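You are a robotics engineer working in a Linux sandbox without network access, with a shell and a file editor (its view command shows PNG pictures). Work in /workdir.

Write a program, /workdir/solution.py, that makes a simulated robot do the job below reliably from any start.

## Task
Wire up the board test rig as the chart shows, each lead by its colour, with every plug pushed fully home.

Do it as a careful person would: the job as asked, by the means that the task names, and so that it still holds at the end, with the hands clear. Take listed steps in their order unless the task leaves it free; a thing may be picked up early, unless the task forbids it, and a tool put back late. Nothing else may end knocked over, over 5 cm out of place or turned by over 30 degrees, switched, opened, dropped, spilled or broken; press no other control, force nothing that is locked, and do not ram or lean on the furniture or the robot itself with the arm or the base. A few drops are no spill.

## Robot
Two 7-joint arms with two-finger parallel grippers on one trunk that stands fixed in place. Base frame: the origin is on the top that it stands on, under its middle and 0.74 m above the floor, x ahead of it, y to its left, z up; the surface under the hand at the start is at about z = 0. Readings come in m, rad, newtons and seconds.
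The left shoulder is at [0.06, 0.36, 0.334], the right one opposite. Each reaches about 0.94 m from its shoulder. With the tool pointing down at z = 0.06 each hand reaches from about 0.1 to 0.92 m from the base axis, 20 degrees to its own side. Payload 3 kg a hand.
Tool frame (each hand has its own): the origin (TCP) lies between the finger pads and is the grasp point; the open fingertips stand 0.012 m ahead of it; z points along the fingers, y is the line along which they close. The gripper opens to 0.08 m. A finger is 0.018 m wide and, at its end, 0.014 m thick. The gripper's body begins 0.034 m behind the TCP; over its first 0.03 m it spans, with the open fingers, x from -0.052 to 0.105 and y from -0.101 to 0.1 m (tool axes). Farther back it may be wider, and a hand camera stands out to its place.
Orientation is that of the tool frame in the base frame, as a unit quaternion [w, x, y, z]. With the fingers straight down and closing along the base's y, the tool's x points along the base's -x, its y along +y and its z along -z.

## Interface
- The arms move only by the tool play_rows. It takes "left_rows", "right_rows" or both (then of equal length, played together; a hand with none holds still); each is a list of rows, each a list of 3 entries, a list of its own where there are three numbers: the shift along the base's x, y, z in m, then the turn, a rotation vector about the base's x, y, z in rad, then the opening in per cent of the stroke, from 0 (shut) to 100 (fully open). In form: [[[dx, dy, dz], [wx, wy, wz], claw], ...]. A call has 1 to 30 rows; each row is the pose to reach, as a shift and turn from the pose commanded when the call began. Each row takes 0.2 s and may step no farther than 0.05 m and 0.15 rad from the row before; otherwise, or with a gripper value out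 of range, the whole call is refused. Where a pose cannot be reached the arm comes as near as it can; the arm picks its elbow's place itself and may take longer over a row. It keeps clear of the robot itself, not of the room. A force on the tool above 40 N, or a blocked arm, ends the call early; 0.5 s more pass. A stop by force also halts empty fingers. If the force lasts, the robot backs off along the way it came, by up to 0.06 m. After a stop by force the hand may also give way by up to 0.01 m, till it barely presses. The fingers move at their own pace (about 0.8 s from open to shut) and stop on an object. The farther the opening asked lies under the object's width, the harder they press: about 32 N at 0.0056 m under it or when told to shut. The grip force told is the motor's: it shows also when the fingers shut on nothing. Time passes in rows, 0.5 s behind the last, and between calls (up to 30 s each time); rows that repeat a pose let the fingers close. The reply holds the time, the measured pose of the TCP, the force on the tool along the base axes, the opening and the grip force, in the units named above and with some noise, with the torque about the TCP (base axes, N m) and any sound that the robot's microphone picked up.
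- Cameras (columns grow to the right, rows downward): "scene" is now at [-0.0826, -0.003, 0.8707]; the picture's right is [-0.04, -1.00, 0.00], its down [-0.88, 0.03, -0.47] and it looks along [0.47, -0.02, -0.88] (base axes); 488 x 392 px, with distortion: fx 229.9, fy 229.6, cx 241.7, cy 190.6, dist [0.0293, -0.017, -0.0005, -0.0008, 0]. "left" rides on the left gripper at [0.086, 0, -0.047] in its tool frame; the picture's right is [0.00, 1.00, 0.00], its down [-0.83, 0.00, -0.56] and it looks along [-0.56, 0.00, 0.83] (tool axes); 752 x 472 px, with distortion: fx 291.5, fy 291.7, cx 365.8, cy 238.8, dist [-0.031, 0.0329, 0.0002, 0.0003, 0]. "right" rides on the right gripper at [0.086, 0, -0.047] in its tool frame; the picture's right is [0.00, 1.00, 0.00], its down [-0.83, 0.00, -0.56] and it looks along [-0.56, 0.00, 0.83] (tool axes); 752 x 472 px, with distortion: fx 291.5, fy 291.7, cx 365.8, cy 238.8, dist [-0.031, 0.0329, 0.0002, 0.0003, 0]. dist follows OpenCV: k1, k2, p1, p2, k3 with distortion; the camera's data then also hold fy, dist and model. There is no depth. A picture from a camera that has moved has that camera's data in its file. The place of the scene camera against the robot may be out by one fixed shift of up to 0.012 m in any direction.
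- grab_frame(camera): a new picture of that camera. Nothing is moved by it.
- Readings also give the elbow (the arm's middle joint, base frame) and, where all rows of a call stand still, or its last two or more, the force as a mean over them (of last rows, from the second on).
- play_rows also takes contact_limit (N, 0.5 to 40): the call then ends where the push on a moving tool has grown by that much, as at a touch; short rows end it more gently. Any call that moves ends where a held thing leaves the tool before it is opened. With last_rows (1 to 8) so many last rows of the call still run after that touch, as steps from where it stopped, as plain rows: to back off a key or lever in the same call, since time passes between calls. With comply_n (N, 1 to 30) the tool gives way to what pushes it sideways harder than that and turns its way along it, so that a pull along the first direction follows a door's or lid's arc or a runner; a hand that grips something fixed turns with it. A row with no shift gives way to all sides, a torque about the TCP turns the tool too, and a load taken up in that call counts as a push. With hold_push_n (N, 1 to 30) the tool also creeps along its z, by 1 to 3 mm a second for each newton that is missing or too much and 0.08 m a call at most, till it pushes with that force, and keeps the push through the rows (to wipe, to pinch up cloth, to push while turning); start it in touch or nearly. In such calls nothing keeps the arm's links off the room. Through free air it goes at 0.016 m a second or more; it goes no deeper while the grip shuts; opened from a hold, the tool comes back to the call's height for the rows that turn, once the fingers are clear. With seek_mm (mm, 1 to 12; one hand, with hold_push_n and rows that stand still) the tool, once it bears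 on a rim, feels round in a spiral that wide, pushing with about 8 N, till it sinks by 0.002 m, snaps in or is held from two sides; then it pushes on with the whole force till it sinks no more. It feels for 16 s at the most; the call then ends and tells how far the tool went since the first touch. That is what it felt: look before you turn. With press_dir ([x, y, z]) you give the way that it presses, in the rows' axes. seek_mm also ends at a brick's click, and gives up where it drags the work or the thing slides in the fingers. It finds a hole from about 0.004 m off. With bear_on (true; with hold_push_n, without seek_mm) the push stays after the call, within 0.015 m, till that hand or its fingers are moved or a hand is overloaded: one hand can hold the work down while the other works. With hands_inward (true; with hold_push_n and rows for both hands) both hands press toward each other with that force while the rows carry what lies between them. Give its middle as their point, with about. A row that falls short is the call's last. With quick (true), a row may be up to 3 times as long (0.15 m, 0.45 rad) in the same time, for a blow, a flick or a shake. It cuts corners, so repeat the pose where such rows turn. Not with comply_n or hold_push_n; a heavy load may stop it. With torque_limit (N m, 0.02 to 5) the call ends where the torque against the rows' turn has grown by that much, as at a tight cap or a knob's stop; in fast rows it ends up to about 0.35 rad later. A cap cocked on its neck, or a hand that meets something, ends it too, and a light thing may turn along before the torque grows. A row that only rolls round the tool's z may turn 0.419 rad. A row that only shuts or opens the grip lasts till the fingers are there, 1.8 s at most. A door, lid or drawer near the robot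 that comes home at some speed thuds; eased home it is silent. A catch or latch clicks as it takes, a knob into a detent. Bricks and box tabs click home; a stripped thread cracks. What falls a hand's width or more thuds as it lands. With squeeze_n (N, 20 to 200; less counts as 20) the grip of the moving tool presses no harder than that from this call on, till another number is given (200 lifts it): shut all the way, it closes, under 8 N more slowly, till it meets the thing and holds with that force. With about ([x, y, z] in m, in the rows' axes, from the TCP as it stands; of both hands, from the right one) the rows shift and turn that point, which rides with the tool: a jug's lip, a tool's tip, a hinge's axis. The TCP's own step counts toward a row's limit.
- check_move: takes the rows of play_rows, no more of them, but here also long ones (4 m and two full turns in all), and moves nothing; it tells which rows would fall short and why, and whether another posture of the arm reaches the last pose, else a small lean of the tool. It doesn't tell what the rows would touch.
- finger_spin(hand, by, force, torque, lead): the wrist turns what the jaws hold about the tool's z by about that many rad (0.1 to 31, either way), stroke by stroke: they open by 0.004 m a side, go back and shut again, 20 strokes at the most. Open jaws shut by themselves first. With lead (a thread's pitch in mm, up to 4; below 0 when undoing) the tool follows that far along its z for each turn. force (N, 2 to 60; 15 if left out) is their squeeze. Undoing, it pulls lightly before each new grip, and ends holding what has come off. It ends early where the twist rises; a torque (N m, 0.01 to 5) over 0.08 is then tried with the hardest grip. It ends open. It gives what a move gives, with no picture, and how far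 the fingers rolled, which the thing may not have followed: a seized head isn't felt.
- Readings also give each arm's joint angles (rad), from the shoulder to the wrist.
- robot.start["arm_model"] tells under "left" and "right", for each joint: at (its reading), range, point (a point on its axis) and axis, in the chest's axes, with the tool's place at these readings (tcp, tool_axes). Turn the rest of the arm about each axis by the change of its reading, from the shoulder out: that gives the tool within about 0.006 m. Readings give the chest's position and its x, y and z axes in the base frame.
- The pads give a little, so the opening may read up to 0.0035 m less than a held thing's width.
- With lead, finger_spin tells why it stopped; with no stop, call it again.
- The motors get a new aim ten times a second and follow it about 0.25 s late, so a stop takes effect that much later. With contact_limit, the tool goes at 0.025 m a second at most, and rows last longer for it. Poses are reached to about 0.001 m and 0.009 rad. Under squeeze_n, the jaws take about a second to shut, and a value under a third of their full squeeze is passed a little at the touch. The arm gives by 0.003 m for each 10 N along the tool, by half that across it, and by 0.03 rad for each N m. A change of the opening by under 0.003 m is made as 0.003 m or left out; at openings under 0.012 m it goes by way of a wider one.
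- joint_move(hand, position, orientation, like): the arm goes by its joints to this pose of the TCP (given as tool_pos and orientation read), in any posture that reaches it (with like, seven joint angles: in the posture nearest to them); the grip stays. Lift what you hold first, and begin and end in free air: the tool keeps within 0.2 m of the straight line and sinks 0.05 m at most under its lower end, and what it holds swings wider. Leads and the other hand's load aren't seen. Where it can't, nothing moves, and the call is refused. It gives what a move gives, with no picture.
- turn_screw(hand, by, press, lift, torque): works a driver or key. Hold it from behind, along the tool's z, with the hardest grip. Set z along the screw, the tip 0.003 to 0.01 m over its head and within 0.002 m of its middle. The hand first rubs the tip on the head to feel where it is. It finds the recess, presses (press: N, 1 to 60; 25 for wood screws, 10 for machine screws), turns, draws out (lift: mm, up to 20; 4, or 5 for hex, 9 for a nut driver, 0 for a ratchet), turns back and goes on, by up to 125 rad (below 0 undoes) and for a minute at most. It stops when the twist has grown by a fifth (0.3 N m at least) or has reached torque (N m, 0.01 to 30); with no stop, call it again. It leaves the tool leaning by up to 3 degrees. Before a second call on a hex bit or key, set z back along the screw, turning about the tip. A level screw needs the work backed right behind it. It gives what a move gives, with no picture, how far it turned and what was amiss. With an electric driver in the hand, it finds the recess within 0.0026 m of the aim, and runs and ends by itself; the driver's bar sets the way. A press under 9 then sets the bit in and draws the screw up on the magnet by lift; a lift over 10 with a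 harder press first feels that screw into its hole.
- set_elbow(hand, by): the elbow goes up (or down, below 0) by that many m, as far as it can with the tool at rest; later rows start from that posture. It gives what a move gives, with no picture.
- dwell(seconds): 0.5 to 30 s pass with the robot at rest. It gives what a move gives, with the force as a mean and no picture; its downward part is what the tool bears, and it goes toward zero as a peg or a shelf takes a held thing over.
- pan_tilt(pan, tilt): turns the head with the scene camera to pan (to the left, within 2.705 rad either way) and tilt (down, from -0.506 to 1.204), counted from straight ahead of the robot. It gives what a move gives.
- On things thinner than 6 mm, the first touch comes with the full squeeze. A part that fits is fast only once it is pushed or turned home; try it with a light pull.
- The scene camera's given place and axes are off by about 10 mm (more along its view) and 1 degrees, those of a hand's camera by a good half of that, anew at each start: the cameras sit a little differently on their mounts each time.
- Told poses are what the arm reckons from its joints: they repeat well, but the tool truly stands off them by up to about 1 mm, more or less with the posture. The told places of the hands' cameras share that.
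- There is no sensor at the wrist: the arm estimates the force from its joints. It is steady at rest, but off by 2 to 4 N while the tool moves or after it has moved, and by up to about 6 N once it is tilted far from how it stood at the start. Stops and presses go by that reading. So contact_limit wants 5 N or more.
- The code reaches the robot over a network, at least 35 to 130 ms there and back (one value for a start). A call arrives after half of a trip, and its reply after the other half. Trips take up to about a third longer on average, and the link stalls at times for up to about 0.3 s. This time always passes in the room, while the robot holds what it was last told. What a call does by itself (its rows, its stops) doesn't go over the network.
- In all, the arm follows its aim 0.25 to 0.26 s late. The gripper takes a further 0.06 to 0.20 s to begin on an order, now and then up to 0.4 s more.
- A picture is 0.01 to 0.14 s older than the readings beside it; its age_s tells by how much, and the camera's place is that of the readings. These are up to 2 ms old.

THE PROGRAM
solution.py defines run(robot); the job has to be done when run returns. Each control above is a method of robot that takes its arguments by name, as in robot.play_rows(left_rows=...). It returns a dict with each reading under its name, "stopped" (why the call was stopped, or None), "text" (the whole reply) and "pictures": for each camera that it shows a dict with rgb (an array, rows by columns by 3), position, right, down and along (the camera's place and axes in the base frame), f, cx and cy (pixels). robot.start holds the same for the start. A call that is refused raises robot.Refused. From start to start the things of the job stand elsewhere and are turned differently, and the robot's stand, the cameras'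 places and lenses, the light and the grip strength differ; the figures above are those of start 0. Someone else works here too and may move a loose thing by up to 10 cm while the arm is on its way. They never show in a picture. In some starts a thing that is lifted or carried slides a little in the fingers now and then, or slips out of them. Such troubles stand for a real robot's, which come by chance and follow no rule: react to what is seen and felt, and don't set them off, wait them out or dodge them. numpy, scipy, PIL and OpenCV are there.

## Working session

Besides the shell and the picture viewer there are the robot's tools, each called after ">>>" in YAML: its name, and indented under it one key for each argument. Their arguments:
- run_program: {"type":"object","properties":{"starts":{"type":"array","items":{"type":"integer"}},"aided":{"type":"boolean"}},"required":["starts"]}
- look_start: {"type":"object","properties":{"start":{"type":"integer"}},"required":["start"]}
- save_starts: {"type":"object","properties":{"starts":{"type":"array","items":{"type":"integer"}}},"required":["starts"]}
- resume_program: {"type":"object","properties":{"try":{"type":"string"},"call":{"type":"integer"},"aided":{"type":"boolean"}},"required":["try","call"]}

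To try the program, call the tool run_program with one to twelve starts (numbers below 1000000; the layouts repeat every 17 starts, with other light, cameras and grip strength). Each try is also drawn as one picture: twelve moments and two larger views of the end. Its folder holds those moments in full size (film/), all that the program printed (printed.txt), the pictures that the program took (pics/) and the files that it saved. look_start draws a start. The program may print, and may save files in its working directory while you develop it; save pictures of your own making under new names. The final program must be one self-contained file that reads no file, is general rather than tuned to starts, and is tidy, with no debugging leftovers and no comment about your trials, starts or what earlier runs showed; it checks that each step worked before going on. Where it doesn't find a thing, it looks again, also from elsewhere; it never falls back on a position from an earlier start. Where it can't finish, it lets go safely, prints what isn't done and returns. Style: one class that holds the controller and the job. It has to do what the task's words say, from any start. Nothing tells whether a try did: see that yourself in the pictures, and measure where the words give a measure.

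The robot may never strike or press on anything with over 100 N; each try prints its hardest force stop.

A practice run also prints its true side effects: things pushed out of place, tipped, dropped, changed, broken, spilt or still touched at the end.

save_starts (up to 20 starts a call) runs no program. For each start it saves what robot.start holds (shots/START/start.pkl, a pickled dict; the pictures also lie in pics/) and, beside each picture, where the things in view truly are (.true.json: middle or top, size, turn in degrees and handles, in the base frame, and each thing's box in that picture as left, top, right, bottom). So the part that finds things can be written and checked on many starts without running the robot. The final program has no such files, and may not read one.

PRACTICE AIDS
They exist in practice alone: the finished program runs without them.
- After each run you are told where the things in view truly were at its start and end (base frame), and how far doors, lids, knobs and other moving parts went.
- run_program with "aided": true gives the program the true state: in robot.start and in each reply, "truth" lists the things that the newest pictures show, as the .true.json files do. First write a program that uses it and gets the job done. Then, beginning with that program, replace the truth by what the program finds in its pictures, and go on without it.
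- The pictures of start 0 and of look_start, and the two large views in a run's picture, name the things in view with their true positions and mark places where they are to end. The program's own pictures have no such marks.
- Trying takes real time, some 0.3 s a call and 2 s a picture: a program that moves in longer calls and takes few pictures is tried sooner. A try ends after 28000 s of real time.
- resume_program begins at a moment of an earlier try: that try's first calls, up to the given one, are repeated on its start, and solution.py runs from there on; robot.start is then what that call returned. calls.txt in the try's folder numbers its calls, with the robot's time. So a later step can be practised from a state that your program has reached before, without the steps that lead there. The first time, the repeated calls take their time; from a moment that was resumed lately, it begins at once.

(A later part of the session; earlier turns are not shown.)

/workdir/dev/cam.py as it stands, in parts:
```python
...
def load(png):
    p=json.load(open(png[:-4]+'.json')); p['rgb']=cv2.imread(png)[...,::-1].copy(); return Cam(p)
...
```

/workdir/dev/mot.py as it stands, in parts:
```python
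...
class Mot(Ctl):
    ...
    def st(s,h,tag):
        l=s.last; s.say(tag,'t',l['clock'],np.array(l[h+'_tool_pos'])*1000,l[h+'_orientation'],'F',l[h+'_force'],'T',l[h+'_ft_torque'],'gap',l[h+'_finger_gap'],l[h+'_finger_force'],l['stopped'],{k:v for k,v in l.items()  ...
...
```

View /tmp/m.png

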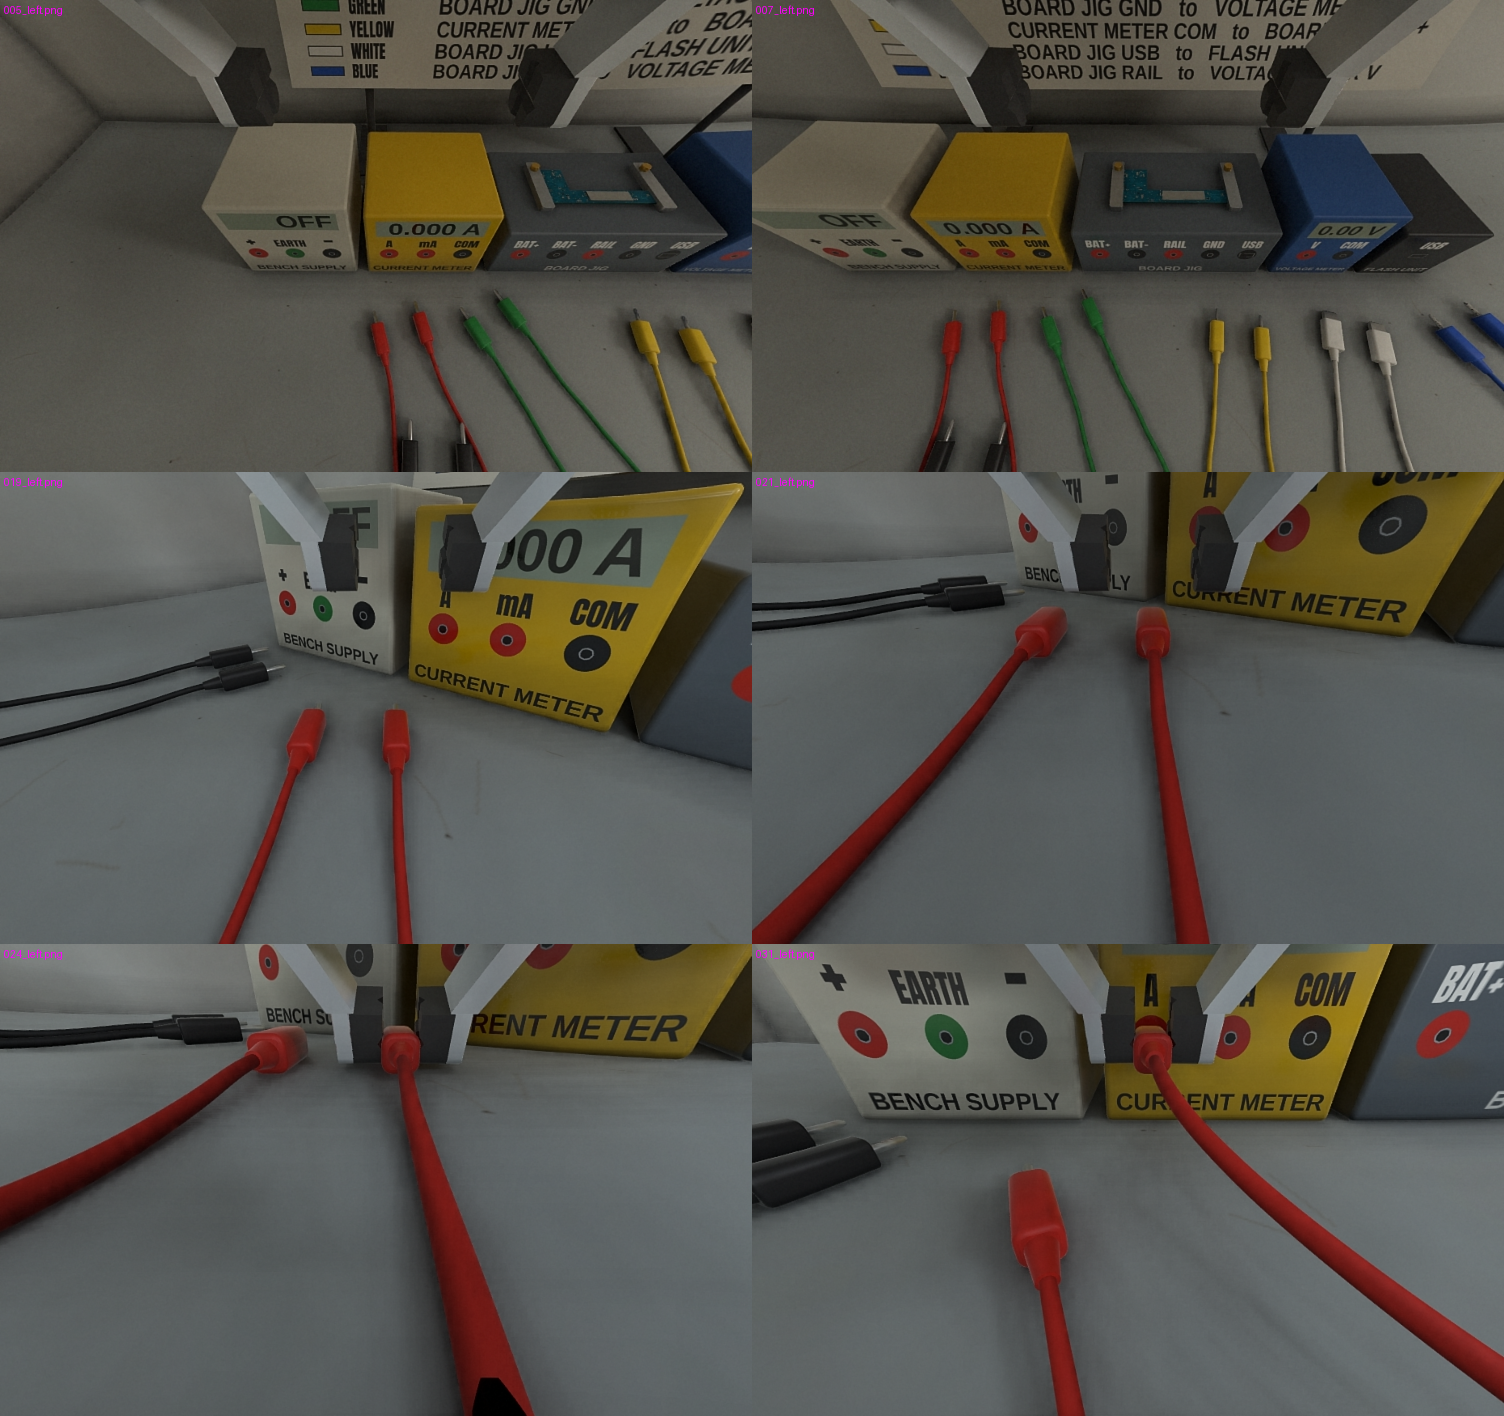

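```bash
mkdir -p /workdir/src && cd /workdir/src && cat > a_head.py <<'EOF'
"""Wires up the board test rig: each lead goes, by its colour, to the sockets that the chart shows.

Poses are (position, rotation matrix) pairs in the base frame. The rig's frame has its origin on
the bench under the RAIL socket, x into the instruments and y to the left. A plug's frame has its
origin where the pin leaves the body, and x along the pin.
"""
import itertools
from types import SimpleNamespace

import cv2
import numpy as np
from scipy.optimize import least_squares
from scipy.spatial.transform import Rotation

# The rig: the sockets' places along its front, and each instrument's span and height.
SOCKETS = {
    "supply +": 0.329, "supply EARTH": 0.293, "supply -": 0.257,
    "current meter A": 0.201, "current meter mA": 0.165, "current meter COM": 0.129,
    "jig BAT+": 0.072, "jig BAT-": 0.036, "jig RAIL": 0.0, "jig GND": -0.036, "jig USB": -0.072,
    "voltage meter V": -0.131, "voltage meter COM": -0.167, "flash unit USB": -0.239,
}
SOCKET_HEIGHT = 0.040
INSTRUMENTS = [(0.234, 0.348, 0.110), (0.105, 0.219, 0.100), (-0.094, 0.093, 0.075),
               (-0.190, -0.110, 0.100), (-0.272, -0.205, 0.075)]

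# The plugs: half width, half height and length of the pin, by the colour of the lead.
BODY_LENGTH, BOOT_LENGTH, EDGE_RADIUS = 0.028, 0.010, 0.0025
BANANA = SimpleNamespace(half_width=0.006, half_height=0.006, pin=0.014)
USB = SimpleNamespace(half_width=0.008, half_height=0.005, pin=0.009)
PLUGS = {"black": BANANA, "red": BANANA, "green": BANANA, "yellow": BANANA, "white": USB, "blue": BANANA}

EOF
cat > b_geom.py <<'EOF'

# ---------------------------------------------------------------- geometry

def turn(vector):
    return Rotation.from_rotvec(vector).as_matrix()


def turn_between(start, end):
    return Rotation.from_matrix(end @ start.T).as_rotvec()


def heading(yaw, pitch=0.0):
    """A frame whose x axis points along yaw and rises by pitch."""
    return turn([0, 0, yaw]) @ turn([0, -pitch, 0])


def yaw_of(rotation):
    return np.arctan2(rotation[1, 0], rotation[0, 0])


def fingers_down(yaw=0.0, tilt=0.0):
    """The tool's rotation with the camera behind the fingers, which lean forward by tilt."""
    return heading(yaw, tilt) @ np.diag([-1.0, 1.0, -1.0])


def place(pose, points):
    return pose[0] + np.asarray(points, float) @ pose[1].T


def within(pose, points):
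    return (np.asarray(points, float) - pose[0]) @ pose[1]


def compose(outer, inner):
    return place(outer, inner[0]), outer[1] @ inner[1]


def invert(pose):
    return -pose[0] @ pose[1], pose[1].T


def shifted(pose, shift):
    return pose[0] + shift, pose[1]


def segment_distance(points, start, end):
    line = end - start
    share = np.clip((points - start) @ line / (line @ line + 1e-12), 0, 1)
    return np.linalg.norm(points - start - share[..., None] * line, axis=-1)


def box_points(xs, ys, zs, step):
    axes = [np.linspace(low, high, int((high - low) / step) + 2) for low, high in (xs, ys, zs)]
    return np.array(list(itertools.product(*axes)))


def socket_point(rig, name):
    return place(rig, [0, SOCKETS[name], SOCKET_HEIGHT])

EOF
cat > d_cam.py <<'EOF'

# ---------------------------------------------------------------- cameras

def make_view(picture, mount=np.zeros(6)):
    """A picture with its camera's pose, corrected by how the camera sits on its mount."""
    axes = np.array([picture["right"], picture["down"], picture["along"]], float).T
    told = np.array(picture["position"], float), Rotation.from_matrix(axes).as_matrix()
    lens = np.array([[picture["f"], 0, picture["cx"]], [0, picture["fy"], picture["cy"]], [0, 0, 1]])
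    return SimpleNamespace(rgb=picture["rgb"], pose=compose(told, (mount[:3], turn(mount[3:]))),
                           lens=lens, dist=np.array(picture["dist"], float))


def project(view, points):
    local = within(view.pose, points)
    x, y = np.moveaxis(np.clip(local[..., :2] / np.maximum(local[..., 2:], 1e-4), -3, 3), -1, 0)
    k1, k2, p1, p2, k3 = view.dist
    r2 = np.minimum(x * x + y * y, 3.0)
    gain = 1 + r2 * (k1 + r2 * (k2 + r2 * k3))
    u = x * gain + 2 * p1 * x * y + p2 * (r2 + 2 * x * x)
    v = y * gain + 2 * p2 * x * y + p1 * (r2 + 2 * y * y)
    return np.stack([u, v], -1) * np.diag(view.lens)[:2] + view.lens[:2, 2]


def in_picture(view, pixels, margin=2):
    return ((pixels > margin) & (pixels < np.array(view.rgb.shape[1::-1]) - 1 - margin)).all(-1)


def sample(image, pixels, how=cv2.INTER_LINEAR):
    return cv2.remap(image, pixels.astype(np.float32), None, how, borderMode=cv2.BORDER_REPLICATE)


def plane_grid(corner, across, down, width, height):
    return corner + np.arange(width)[None, :, None] * across + np.arange(height)[:, None, None] * down


def colour_share(rgb, grey, colour):
    """From 0 to 1, how much each pixel has a lead's colour; grey is the bench's colour in that light."""
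    r, g, b = np.moveaxis(np.log((rgb + 4.0) / (grey + 4.0)), -1, 0)
    score, low, high = {
        "red": lambda: (r - np.maximum(g, b), 0.30, 0.90),
        "green": lambda: (g - np.maximum(r, b), 0.12, 0.42),
        "blue": lambda: (b - np.maximum(r, g), 0.18, 0.56),
        "yellow": lambda: (np.minimum(r, g) - b, 0.35, 0.95),
        "black": lambda: (-np.maximum(np.maximum(r, g), b), 0.45, 0.95),
        "white": lambda: (np.minimum(np.minimum(r, g), b), 0.05, 0.35),
    }[colour]()
    return np.clip((score - low) / (high - low), 0, 1).astype(np.float32)

EOF
cat > f_plug.py <<'EOF'

# ---------------------------------------------------------------- seeing the plugs

def body_points(shape):
    """Points on a plug's body, a box with rounded edges, in the plug's frame."""
    normals = box_points((-1, 1), (-1, 1), (-1, 1), 0.9)
    normals /= np.linalg.norm(normals, axis=1, keepdims=True)
    normals = np.vstack([normals, np.eye(3), -np.eye(3)])
    corners = box_points((EDGE_RADIUS - BODY_LENGTH, -EDGE_RADIUS),
                         np.array([-1, 1]) * (shape.half_width - EDGE_RADIUS),
                         np.array([-1, 1]) * (shape.half_height - EDGE_RADIUS), 1.0)
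    return (corners[:, None] + EDGE_RADIUS * normals).reshape(-1, 3)


def outline(view, pose, shape, count=72):
    """Points of the body's outline (plug's frame) with their outward normals in the picture."""
    points = body_points(shape)
    pixels = project(view, place(pose, points))
    hull = cv2.convexHull(pixels.astype(np.float32), returnPoints=False)[:, 0]
    hull = np.r_[hull, hull[0]]
    way = np.r_[0, np.cumsum(np.linalg.norm(np.diff(pixels[hull], axis=0), axis=1))]
    stops = np.linspace(0, way[-1], count, endpoint=False)
    points = np.column_stack([np.interp(stops, way, axis) for axis in points[hull].T])
    pixels = project(view, place(pose, points))
    normals = (np.roll(pixels, -1, 0) - np.roll(pixels, 1, 0))[:, ::-1] * [1, -1]
    normals /= np.linalg.norm(normals, axis=1, keepdims=True) + 1e-9
    boot = place(pose, [[-BODY_LENGTH, 0, 0], [-BODY_LENGTH - BOOT_LENGTH - 0.006, 0, -0.001]])
    boot_radius = 0.0038 * view.lens[0, 0] / max(within(view.pose, boot[0])[2], 0.02)
    free = (segment_distance(pixels, *project(view, boot)) > boot_radius) & in_picture(view, pixels)
    return points[free], normals[free]


def fit_plug(view, share, pose, shape, spread, reach):
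    """Moves a plug's pose till its outline lies on the edges of the share picture.

    spread is how far the pose may be off (along and about the plug's axes) and reach how far the
    edges are looked for, in pixels. Gives the pose, the outline's points and which of them fit.
    """
    def moved(step):
        pivot = np.array([-BODY_LENGTH / 2, 0, 0])
        rotation = turn(step[3:] * spread[3:])
        return compose(pose, (pivot + step[:3] * spread[:3] - rotation @ pivot, rotation))

    step, spread = np.zeros(6), np.asarray(spread, float)
    points, fits = np.zeros((0, 3)), np.zeros(0, bool)
    for span in np.geomspace(max(reach, 2.0), 2.0, 5):
        points, normals = outline(view, moved(step), shape)
        if len(points) < 10:
            return pose, points, np.zeros(len(points), bool)
        pixels = project(view, place(moved(step), points))
        offsets = np.arange(-span - 1, span + 1.01, 0.25)
        profiles = sample(share, pixels[:, None] + offsets[:, None] * normals[:, None])
        drops, offsets = profiles[:, :-8] - profiles[:, 8:], offsets[4:-4]
        best = np.argmax(drops * np.exp(-0.5 * (offsets / span) ** 2), axis=1)
        weights = np.maximum(drops, 0) ** 2 * (np.abs(offsets - offsets[best, None]) < 1.3) + 1e-9
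        edges = pixels + normals * (weights @ offsets / weights.sum(1))[:, None]
        found = drops[np.arange(len(best)), best] > 0.25

        def misfit(trial):
            return np.sum((project(view, place(moved(trial), points)) - edges) * normals, axis=1)

        def residuals(trial):
            error = misfit(trial)[found] / (span / 3)
            return np.r_[np.sign(error) * np.sqrt(np.log1p(error ** 2)), trial]

        step = least_squares(residuals, step, max_nfev=8).x
        fits = found & (np.abs(misfit(step)) < 1.0)
    return moved(step), points, fits


def bench_map(view, rig, height, plugged):
    """The bench round the camera as seen from above, 1 mm to a pixel, with the part that is in sight."""
    camera = within(rig, view.pose[0])
    reach = min(1.1 * camera[2], 0.34)
    depth = np.clip(0.16 - camera[0], 0.2, rig[0][0] - 0.13)
    grid = plane_grid(place(rig, [-0.003, camera[1] + reach, height]), -0.001 * rig[1][:, 1],
                      -0.001 * rig[1][:, 0], int(2000 * reach), int(1000 * depth))
    pixels = project(view, grid)
    hidden = np.zeros(view.rgb.shape[:2], np.uint8)
    for name in plugged:
        block = box_points((-0.036, 0), (-0.009, 0.009), (-0.008, 0.008), 1.0)
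        block = project(view, place((socket_point(rig, name), rig[1]), block))
        cv2.fillConvexPoly(hidden, cv2.convexHull(block.astype(np.int32)), 1)
    under_fingers = pixels[..., 1] < view.lens[1, 2] + 0.34 * view.lens[1, 1]
    seen = in_picture(view, pixels) & under_fingers & (sample(hidden, pixels, cv2.INTER_NEAREST) == 0)
    rgb = sample(view.rgb, pixels)
    tint = np.median(rgb[seen], axis=0) if seen.any() else np.ones(3)
    light = np.where(seen, rgb.mean(2), tint.mean()).astype(np.uint8)
    grey = cv2.medianBlur(light, 61)[..., None] * tint / max(tint.mean(), 1)
    return SimpleNamespace(grid=grid, rgb=rgb, seen=seen, grey=grey, tint=tint)


def plug_pattern(shape, yaw):
    """Weights that answer with 1 to a plug on the bench map, with its body's middle in the centre."""
    down, across = np.mgrid[-34:35, -34:35] * 0.001
    ahead = -down * np.cos(yaw) - across * np.sin(yaw)
    side = np.abs(down * np.sin(yaw) - across * np.cos(yaw))
    body = (np.abs(ahead) < 0.012) & (side < shape.half_width)
    flanks = body & (side > 0.003)
    tail = (ahead < -0.016) & (ahead > -0.032) & (side < 0.002)
    around = ((np.abs(ahead + 0.004) < 0.018) & (np.abs(side - shape.half_width - 0.008) < 0.002)
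              | (np.abs(ahead - 0.023) < 0.003) & (side < shape.half_width))
    parts = ((body, 0.3), (flanks, 0.5), (tail, 0.2), (around, -0.8))
    return sum(weight * part / part.sum() for part, weight in parts).astype(np.float32)


def share_near(view, bench, point, colour):
    nearest = np.linalg.norm(bench.grid[::4, ::4] - point, axis=-1).argmin()
    return colour_share(view.rgb, bench.grey[::4, ::4].reshape(-1, 3)[nearest], colour)


def find_plugs(view, bench, rig, colour):
    """The loose plugs of one colour in a view from above, the clearest first."""
    shape = PLUGS[colour]
    share = colour_share(bench.rgb, bench.grey, colour) * bench.seen
    yaws = np.arange(36) * np.pi / 18
    answers = np.array([cv2.filter2D(share, -1, plug_pattern(shape, yaw), borderType=cv2.BORDER_CONSTANT)
                        for yaw in yaws])
    best, plugs = answers.max(0), []
    for _ in range(5):
        row, column = np.unravel_index(best.argmax(), best.shape)
        score = best[row, column]
        if score < 0.45:
            break
        cv2.circle(best, (int(column), int(row)), 11, 0, -1)
        middle = np.r_[bench.grid[row, column, :2], shape.half_height]
        rotation = rig[1] @ heading(yaws[answers[:, row, column].argmax()])
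        pose, _, fits = fit_plug(view, share_near(view, bench, middle, colour),
                                 (middle + rotation[:, 0] * BODY_LENGTH / 2, rotation), shape,
                                 [0.004, 0.004, 0.001, 0.02, 0.02, 0.2], 4.0)
        middle = place(pose, [-BODY_LENGTH / 2, 0, 0])
        if fits.sum() > 0.5 * max(len(fits), 50) and all(
                np.linalg.norm(middle - other.middle) > 0.011 for other in plugs):
            plugs.append(SimpleNamespace(pose=pose, middle=middle, score=score, fit=fits.mean()))
    return sorted(plugs, key=lambda plug: -plug.score - plug.fit)

EOF
cd /workdir; cat src/a_head.py src/b_geom.py src/d_cam.py src/f_plug.py > dev/sol.py
cat > /tmp/t1.py <<'EOF'
import sys,pickle,time; sys.path.insert(0,'/workdir/dev')
from sol import *
np.set_printoptions(precision=1,suppress=True,linewidth=200)
OBS=pickle.load(open('/tmp/obs.pkl','rb'))
ims=[]
for s in (0,2,12,14):
    L=pickle.load(open(f'/workdir/runs/004_start{s}/log.pkl','rb'))
    T=[t for l in L if l['truth'] for t in l['truth'] if 'plug' in t['name']]
    for i,l in enumerate(L):
        if l['tag']!='top' or l['state'][l['cam']+'_tool_pos'][2]<0.2: continue
        x=OBS[s,l['cam']][1]; rig=(np.r_[x[:2],0],heading(x[3])); v=make_view(l['pic'],x[4:10])
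        t0=time.time(); b=bench_map(v,rig,0.007,[]); im=(b.rgb*b.seen[...,None]).copy(); out=[]
        for c in PLUGS:
            for p in find_plugs(v,b,rig,c):
                cen=place(p.pose,[-0.012 if c!='white' else -0.0145,0,0]); tt=[t for t in T if t['name'].startswith(c)]
                if tt:
                    t=min(tt,key=lambda t:np.linalg.norm(cen-t['centre'])); e=(cen-t['centre'])*1000; ey=np.degrees(yaw_of(p.pose[1]))-t['yaw']-90
                else: e=np.zeros(3);ey=99
                out.append('%s %.2f %.2f %s %.0f'%(c[:3],p.score,p.fit,e[:2],ey))
        print(s,i,'%.1fs'%(time.time()-t0),' | '.join(out)); ims.append(im)
H=max(i.shape[0] for i in ims);W=max(i.shape[1] for i in ims)
M=np.zeros((H*4,W*2,3),np.uint8)
for k,im in enumerate(ims[::2][:8]): M[k//2*H:k//2*H+im.shape[0],k%2*W:k%2*W+im.shape[1]]=im
cv2.imwrite('/tmp/m.png',M[...,::-1])
EOF
python3 /tmp/t1.py
```

```text
0 1 2.8s bla 0.85 1.00 [ 0.6 -0.3] -0 | bla 0.83 1.00 [ 0.6 -0.9] -0 | red 0.98 0.98 [ 0.9 -0.9] -0 | red 0.96 1.00 [ 0.3 -0.6] -1 | gre 0.99 1.00 [-0.6 -2.4] -1 | gre 0.98 0.97 [ 0.2 -1.8] 0 | yel 0.99 0.93 [ 0.2 -3. ] -0 | yel 0.99 0.90 [ 0.3 -2.6] -0 | whi 0.47 0.61 [ 0.  -1.9] 1
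0 2 3.2s bla 0.82 0.73 [0.3 0.1] 1 | bla 0.58 0.73 [0.4 0.8] 2 | red 0.98 0.98 [ 0.8 -0.1] -1 | red 0.99 0.95 [0.5 0.2] -1 | gre 0.96 0.97 [ 0.2 -1. ] -0 | gre 0.92 0.97 [ 0.8 -0.5] 1 | yel 0.94 0.98 [ 0.6 -1.9] -0 | yel 0.97 0.95 [ 0.7 -1.9] 1 | whi 0.91 0.68 [ 0.7 -2.6] 2 | whi 0.88 0.64 [ 0.9 -2.4] 2 | blu 0.99 0.95 [0. 0.] 99 | blu 0.86 0.83 [0. 0.] 99
0 17 2.4s gre 0.99 0.86 [1.2 0.2] -0 | gre 0.99 0.71 [ 0.7 -0.4] -2 | yel 0.99 0.95 [ 1.1 -0.8] 0 | yel 0.98 0.92 [ 0.7 -0.8] -1 | whi 0.92 1.00 [ 0.5 -0.7] -0 | whi 0.91 1.00 [ 0.6 -1.3] -0 | blu 0.93 0.98 [0. 0.] 99 | blu 0.94 0.94 [0. 0.] 99
0 18 2.4s red 1.00 0.97 [ 1.  -0.3] -2 | red 1.00 0.89 [ 0.5 -0.1] -1 | gre 0.97 0.92 [ 0.7 -0.6] -1 | gre 0.92 0.95 [ 1.3 -0.1] 0 | yel 0.91 0.98 [ 0.7 -0.9] 0 | yel 0.93 0.95 [ 1.2 -0.9] 1 | yel 0.72 0.55 [-14.1  -5.1] -169 | whi 0.88 0.68 [ 1. -1.] 0 | whi 0.88 0.65 [ 1.2 -1.4] 1 | blu 0.99 0.96 [0. 0.] 99 | blu 0.95 0.90 [0. 0.] 99
2 1 2.0s bla 0.68 0.81 [3.4 3. ] 4 | red 0.93 0.98 [ 1.5 -0.2] 1 | red 0.92 0.98 [ 2.1 -0.4] 0 | gre 0.98 0.97 [1.  0.7] 0 | gre 0.96 0.98 [ 2.  -0.3] 0 | yel 0.99 0.98 [2.  0.9] -1 | yel 0.99 0.95 [1.4 1.7] -0
2 2 2.4s bla 0.64 0.64 [11.7 -0.6] -1 | bla 0.60 0.56 [ 8.9 -0.8] -1 | red 0.98 0.94 [ 2.1 -0.3] -0 | red 0.96 0.94 [1.6 0.1] 0 | gre 0.96 0.97 [ 2.1 -0. ] -0 | gre 0.95 0.97 [1.2 0.6] 1 | yel 0.98 0.92 [1.1 1.5] -0 | yel 0.95 0.82 [2.2 0.1] 2 | whi 0.83 0.53 [ 2.7 -1. ] -0 | blu 1.00 0.99 [0. 0.] 99 | blu 0.79 0.53 [0. 0.] 99
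2 17 2.0s gre 1.00 0.88 [ 1.8 -0.7] -2 | yel 0.99 0.97 [ 2.4 -1.2] -0 | yel 0.98 0.97 [ 1.7 -0.4] 0 | whi 0.92 1.00 [ 2.2 -1.6] 0 | whi 0.87 1.00 [ 1.6 -1.3] 0 | blu 0.98 1.00 [0. 0.] 99 | blu 0.97 1.00 [0. 0.] 99
2 18 2.3s bla 0.71 0.56 [86.6  9.5] 91 | yel 0.95 1.00 [ 2.  -0.3] -0 | yel 0.93 0.95 [1.4 0.5] -1 | whi 0.83 0.58 [ 2.7 -2.1] 1 | whi 0.86 0.55 [-43.4 414.3] 16 | blu 0.99 0.97 [0. 0.] 99 | blu 0.99 0.97 [0. 0.] 99
12 1 2.3s bla 0.77 0.97 [ 1.3 -0.5] -1 | bla 0.79 0.80 [ 0.6 -0.4] -3 | red 0.93 0.98 [ 1.1 -1.5] -1 | red 0.94 0.97 [ 1.9 -1.3] 0 | gre 0.97 0.98 [ 0.5 -1.8] 1 | gre 0.97 0.97 [ 0.3 -1.8] 1 | yel 0.98 0.91 [ 0.7 -2.7] -2 | yel 0.96 0.88 [ 0.9 -2.1] -1
12 2 2.5s bla 0.83 0.56 [ 0.6 -0.3] -6 | bla 0.84 0.52 [-0.2 -0.2] -7 | red 0.98 0.94 [ 1.8 -1. ] -1 | red 0.99 0.92 [ 1.2 -1.4] -0 | gre 0.93 0.98 [ 0.4 -1.5] -0 | gre 0.92 0.98 [ 0.5 -1.6] 1 | gre 0.68 0.52 [-18.2  -4.6] -191 | yel 0.93 1.00 [ 0.7 -2. ] -1 | yel 0.91 0.98 [ 0.4 -2.1] -1 | whi 0.88 0.61 [ 1.1 -3.5] 0 | blu 0.98 0.97 [0. 0.] 99 | blu 0.99 0.94 [0. 0.] 99
12 17 2.2s gre 1.00 0.89 [-1.1 -1.1] -2 | gre 0.99 0.88 [-1.1 -0.9] -1 | yel 0.99 0.97 [-1.1 -1.5] -1 | yel 0.99 0.92 [-1.3 -1.4] 0 | whi 0.99 1.00 [-0.5 -1.8] -1 | whi 0.93 1.00 [-0.6 -1.5] -1 | blu 0.98 0.98 [0. 0.] 99 | blu 0.95 1.00 [0. 0.] 99
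12 18 2.3s red 1.00 0.92 [ 0.1 -1.2] -0 | red 1.00 0.91 [-0.5 -1.3] -1 | gre 0.93 1.00 [-0.7 -1.3] 0 | gre 0.96 0.94 [-0.6 -1.5] 0 | yel 0.97 0.97 [-0.2 -1.2] -1 | yel 0.92 0.97 [-0.5 -0.8] -2 | whi 0.91 0.64 [ 0.6 -2. ] -1 | whi 0.83 0.62 [ 0.3 -1.4] 1 | blu 0.98 0.94 [0. 0.] 99 | blu 0.97 0.92 [0. 0.] 99
14 1 2.2s bla 0.86 0.71 [-0.1  1.8] -1 | bla 0.76 0.81 [-3.  -0.5] -183 | red 0.97 0.98 [-0.   1.2] -0 | red 0.90 0.98 [-0.4  1.6] 1 | gre 0.96 0.97 [0.1 1.7] 0 | gre 0.93 0.85 [0.2 2.3] -0 | yel 0.96 0.95 [-0.1  1.3] -1 | yel 0.97 0.89 [-0.8  2.3] -0
14 2 2.5s bla 0.98 0.67 [0.5 0.5] -1 | red 0.99 0.97 [0.4 0.9] -1 | red 0.97 0.94 [0.4 1.3] 0 | gre 0.99 0.97 [0.5 1.4] 0 | gre 0.94 0.91 [0.2 1.7] 0 | yel 0.93 1.00 [0.4 1.6] -1 | yel 0.92 1.00 [-0.5  1.7] -0 | whi 0.87 0.65 [ 0. -1.] -1 | whi 0.81 0.59 [0.2 0.6] -1 | blu 0.99 0.95 [0. 0.] 99 | blu 0.99 0.94 [0. 0.] 99
14 17 2.5s gre 0.87 0.92 [-3.5  5.5] 179 | gre 0.69 1.00 [-2.   2.9] 179 | yel 0.99 0.98 [0.8 1. ] -0 | yel 0.99 0.97 [0.2 0.8] 1 | yel 0.79 0.51 [-11.7  10.3] 163 | whi 0.95 1.00 [0.2 0.2] -0 | whi 0.92 1.00 [0.4 0.3] -0 | blu 0.98 1.00 [0. 0.] 99 | blu 0.97 0.98 [0. 0.] 99
14 18 2.2s gre 1.00 1.00 [0.8 0.9] 0 | gre 0.96 0.98 [0.4 1. ] 1 | yel 0.97 0.98 [1.1 0.6] -1 | yel 0.95 0.98 [0.3 0.7] -0 | whi 0.87 1.00 [ 0.8 -0.3] -1 | whi 0.84 0.62 [ 0.8 -0.8] -0 | blu 0.98 0.94 [0. 0.] 99 | blu 0.99 0.92 [0. 0.] 99
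```

```bash
cd /workdir; cat > dev/viz.py <<'EOF'
import sys; sys.path.insert(0,'/workdir/dev')
from sol import *
def crop(view,share,pose,shape,size=240,half=None,text=''):
    c=project(view,place(pose,[-0.014,0,0])); d=within(view.pose,place(pose,[-0.014,0,0]))[2]
    half=half or 0.03*291/d; k=size/(2*half)
    M=np.array([[-k,0,size/2+k*c[0]],[0,-k,size/2+k*c[1]]])
    a=cv2.warpAffine(view.rgb,M,(size,size),flags=cv2.INTER_CUBIC); a=np.clip(a*(120/max(np.median(view.rgb),40)),0,255).astype(np.uint8)
    b=cv2.warpAffine((share*255).astype(np.uint8),M,(size,size),flags=cv2.INTER_LINEAR); b=np.dstack([b]*3)
    pts,_=outline(view,pose,shape)
    for p in np.r_[project(view,place(pose,pts)),project(view,place(pose,[[shape.pin,0,0]]))]:
        q=M@np.r_[p,1]
        cv2.circle(b,(int(q[0]*8),int(q[1]*8)),8,(255,0,255),-1,cv2.LINE_AA,3); cv2.circle(a,(int(q[0]*8),int(q[1]*8)),4,(0,255,255),-1,cv2.LINE_AA,3)
    cv2.putText(a,text,(2,12),0,0.4,(255,0,255),1)
    return np.hstack([a,b])
def sheet(ims,cols,out='/tmp/m.png'):
    H=max(i.shape[0] for i in ims);W=max(i.shape[1] for i in ims)
    M=np.zeros((H*((len(ims)+cols-1)//cols),W*cols,3),np.uint8)
    for k,im in enumerate(ims): M[k//cols*H:k//cols*H+im.shape[0],k%cols*W:k%cols*W+im.shape[1]]=im
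    cv2.imwrite(out,M[...,::-1])
EOF
cat > /tmp/t2.py <<'EOF'
import sys,pickle,time; sys.path.insert(0,'/workdir/dev')
from viz import *
np.set_printoptions(precision=1,suppress=True,linewidth=200)
OBS=pickle.load(open('/tmp/obs.pkl','rb'))
ims=[]
for s,i,c in ((0,2,'white'),(14,17,'white'),(2,18,'white'),(0,1,'black'),(14,1,'black'),(12,2,'black')):
    L=pickle.load(open(f'/workdir/runs/004_start{s}/log.pkl','rb')); l=L[i]
    x=OBS[s,l['cam']][1]; rig=(np.r_[x[:2],0],heading(x[3])); v=make_view(l['pic'],x[4:10]); b=bench_map(v,rig,0.007,[])
    for p in find_plugs(v,b,rig,c)[-1:]: ims.append(crop(v,share_near(v,b,p.middle,c),p.pose,PLUGS[c],text=f'{s} {i} {p.fit:.2f}'))
L=pickle.load(open(f'/workdir/runs/005_start0/log.pkl','rb'))
cal=[l for l in L if l['tag']=='calib'][0]; rig=(np.r_[cal['rig'][:2],0],heading(cal['rig'][3]))
for i,l in enumerate(L):
    if l['tag'] not in('hover','low','gripped','pre0','pre'): continue
    v=make_view(l['pic'],cal['mount']); st=l['state']; q=st['left_orientation']; tool=(np.array(st['left_tool_pos']),Rotation.from_quat(np.roll(q,-1)).as_matrix())
    if l['tag']=='hover':
        t=min([t for t in l['truth'] if t['name']=='red test plug'],key=lambda t:np.linalg.norm(np.array(t['centre'][:2])-tool[0][:2]))
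        R=heading(np.radians(t['yaw']+90)); pose=(np.array(t['centre'])+R[:,0]*0.012,R)
    sh=colour_share(v.rgb,np.median(v.rgb[:150].reshape(-1,3),axis=0),'red')
    if l['tag'] in('pre0','pre'): pose=compose(tool,held)
    p,pts,f=fit_plug(v,sh,pose,BANANA,[0.003,0.003,0.002,0.1,0.1,0.1],8)
    if l['tag']=='gripped': held=compose(invert(tool),p)
    e=Rotation.from_matrix(p[1]).as_euler('xyz',degrees=True)
    print(l['tag'],p[0]*1000,e,'in tool',within(tool,p[0])*1000,'tip',within(tool,place(p,[0.014,0,0]))*1000,f.mean().round(2),len(f))
    if l['tag'] in('low','pre0','pre'): ims.append(crop(v,sh,p,BANANA,half=None if l['tag']=='low' else 50,text=l['tag']))
sheet(ims,3)
EOF
python3 /tmp/t2.py
```

```text
hover [420.1 186.5   6. ] [-0.5 -3.9 30.3] in tool [12.1  0.9 82. ] tip [-1.   0.7 86.9] 1.0 64
low [420.7 186.2   5.7] [ 0.8 -0.3 29. ] in tool [-9.  -0.3 36.9] tip [-21.8  -0.8  42.6] 0.84 61
gripped [417.1 186.9   2.6] [ 0.1  7.9 33.5] in tool [-12.5   2.3  20.1] tip [-24.4   2.9  27.5] 0.81 70
pre0 [439.2 185.5  66.7] [0.6 7.6 2.8] in tool [-13.1   2.   19.9] tip [-25.1   2.6  27.2] 0.78 69
pre [448.5 185.5  36.9] [1.  7.6 2. ] in tool [-12.5   1.8  20.3] tip [-24.4   2.4  27.7] 0.73 71
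hover [402.8 222.9   5.6] [-0.2 -3.8 17. ] in tool [20.9  0.1 81.7] tip [ 8.5 -0.2 88.1] 0.94 63
low [402.  222.8   5.1] [ 0.9  0.9 16.6] in tool [-3.6  1.1 37.9] tip [-15.5   0.8  45.3] 0.85 60
gripped [400.7 224.5   6.2] [ 1.3 -0.5 20.5] in tool [-14.2   2.4  19.8] tip [-26.2   3.   26.9] 0.78 69
pre0 [441.1 313.7  70.1] [0.3 0.1 3. ] in tool [-13.3   2.1  19.7] tip [-25.3   2.8  26.9] 0.76 68
pre [447.6 313.4  39.1] [2.7 1.5 1.9] in tool [-11.    1.9  18.5] tip [-22.9   2.3  25.9] 0.62 72
```

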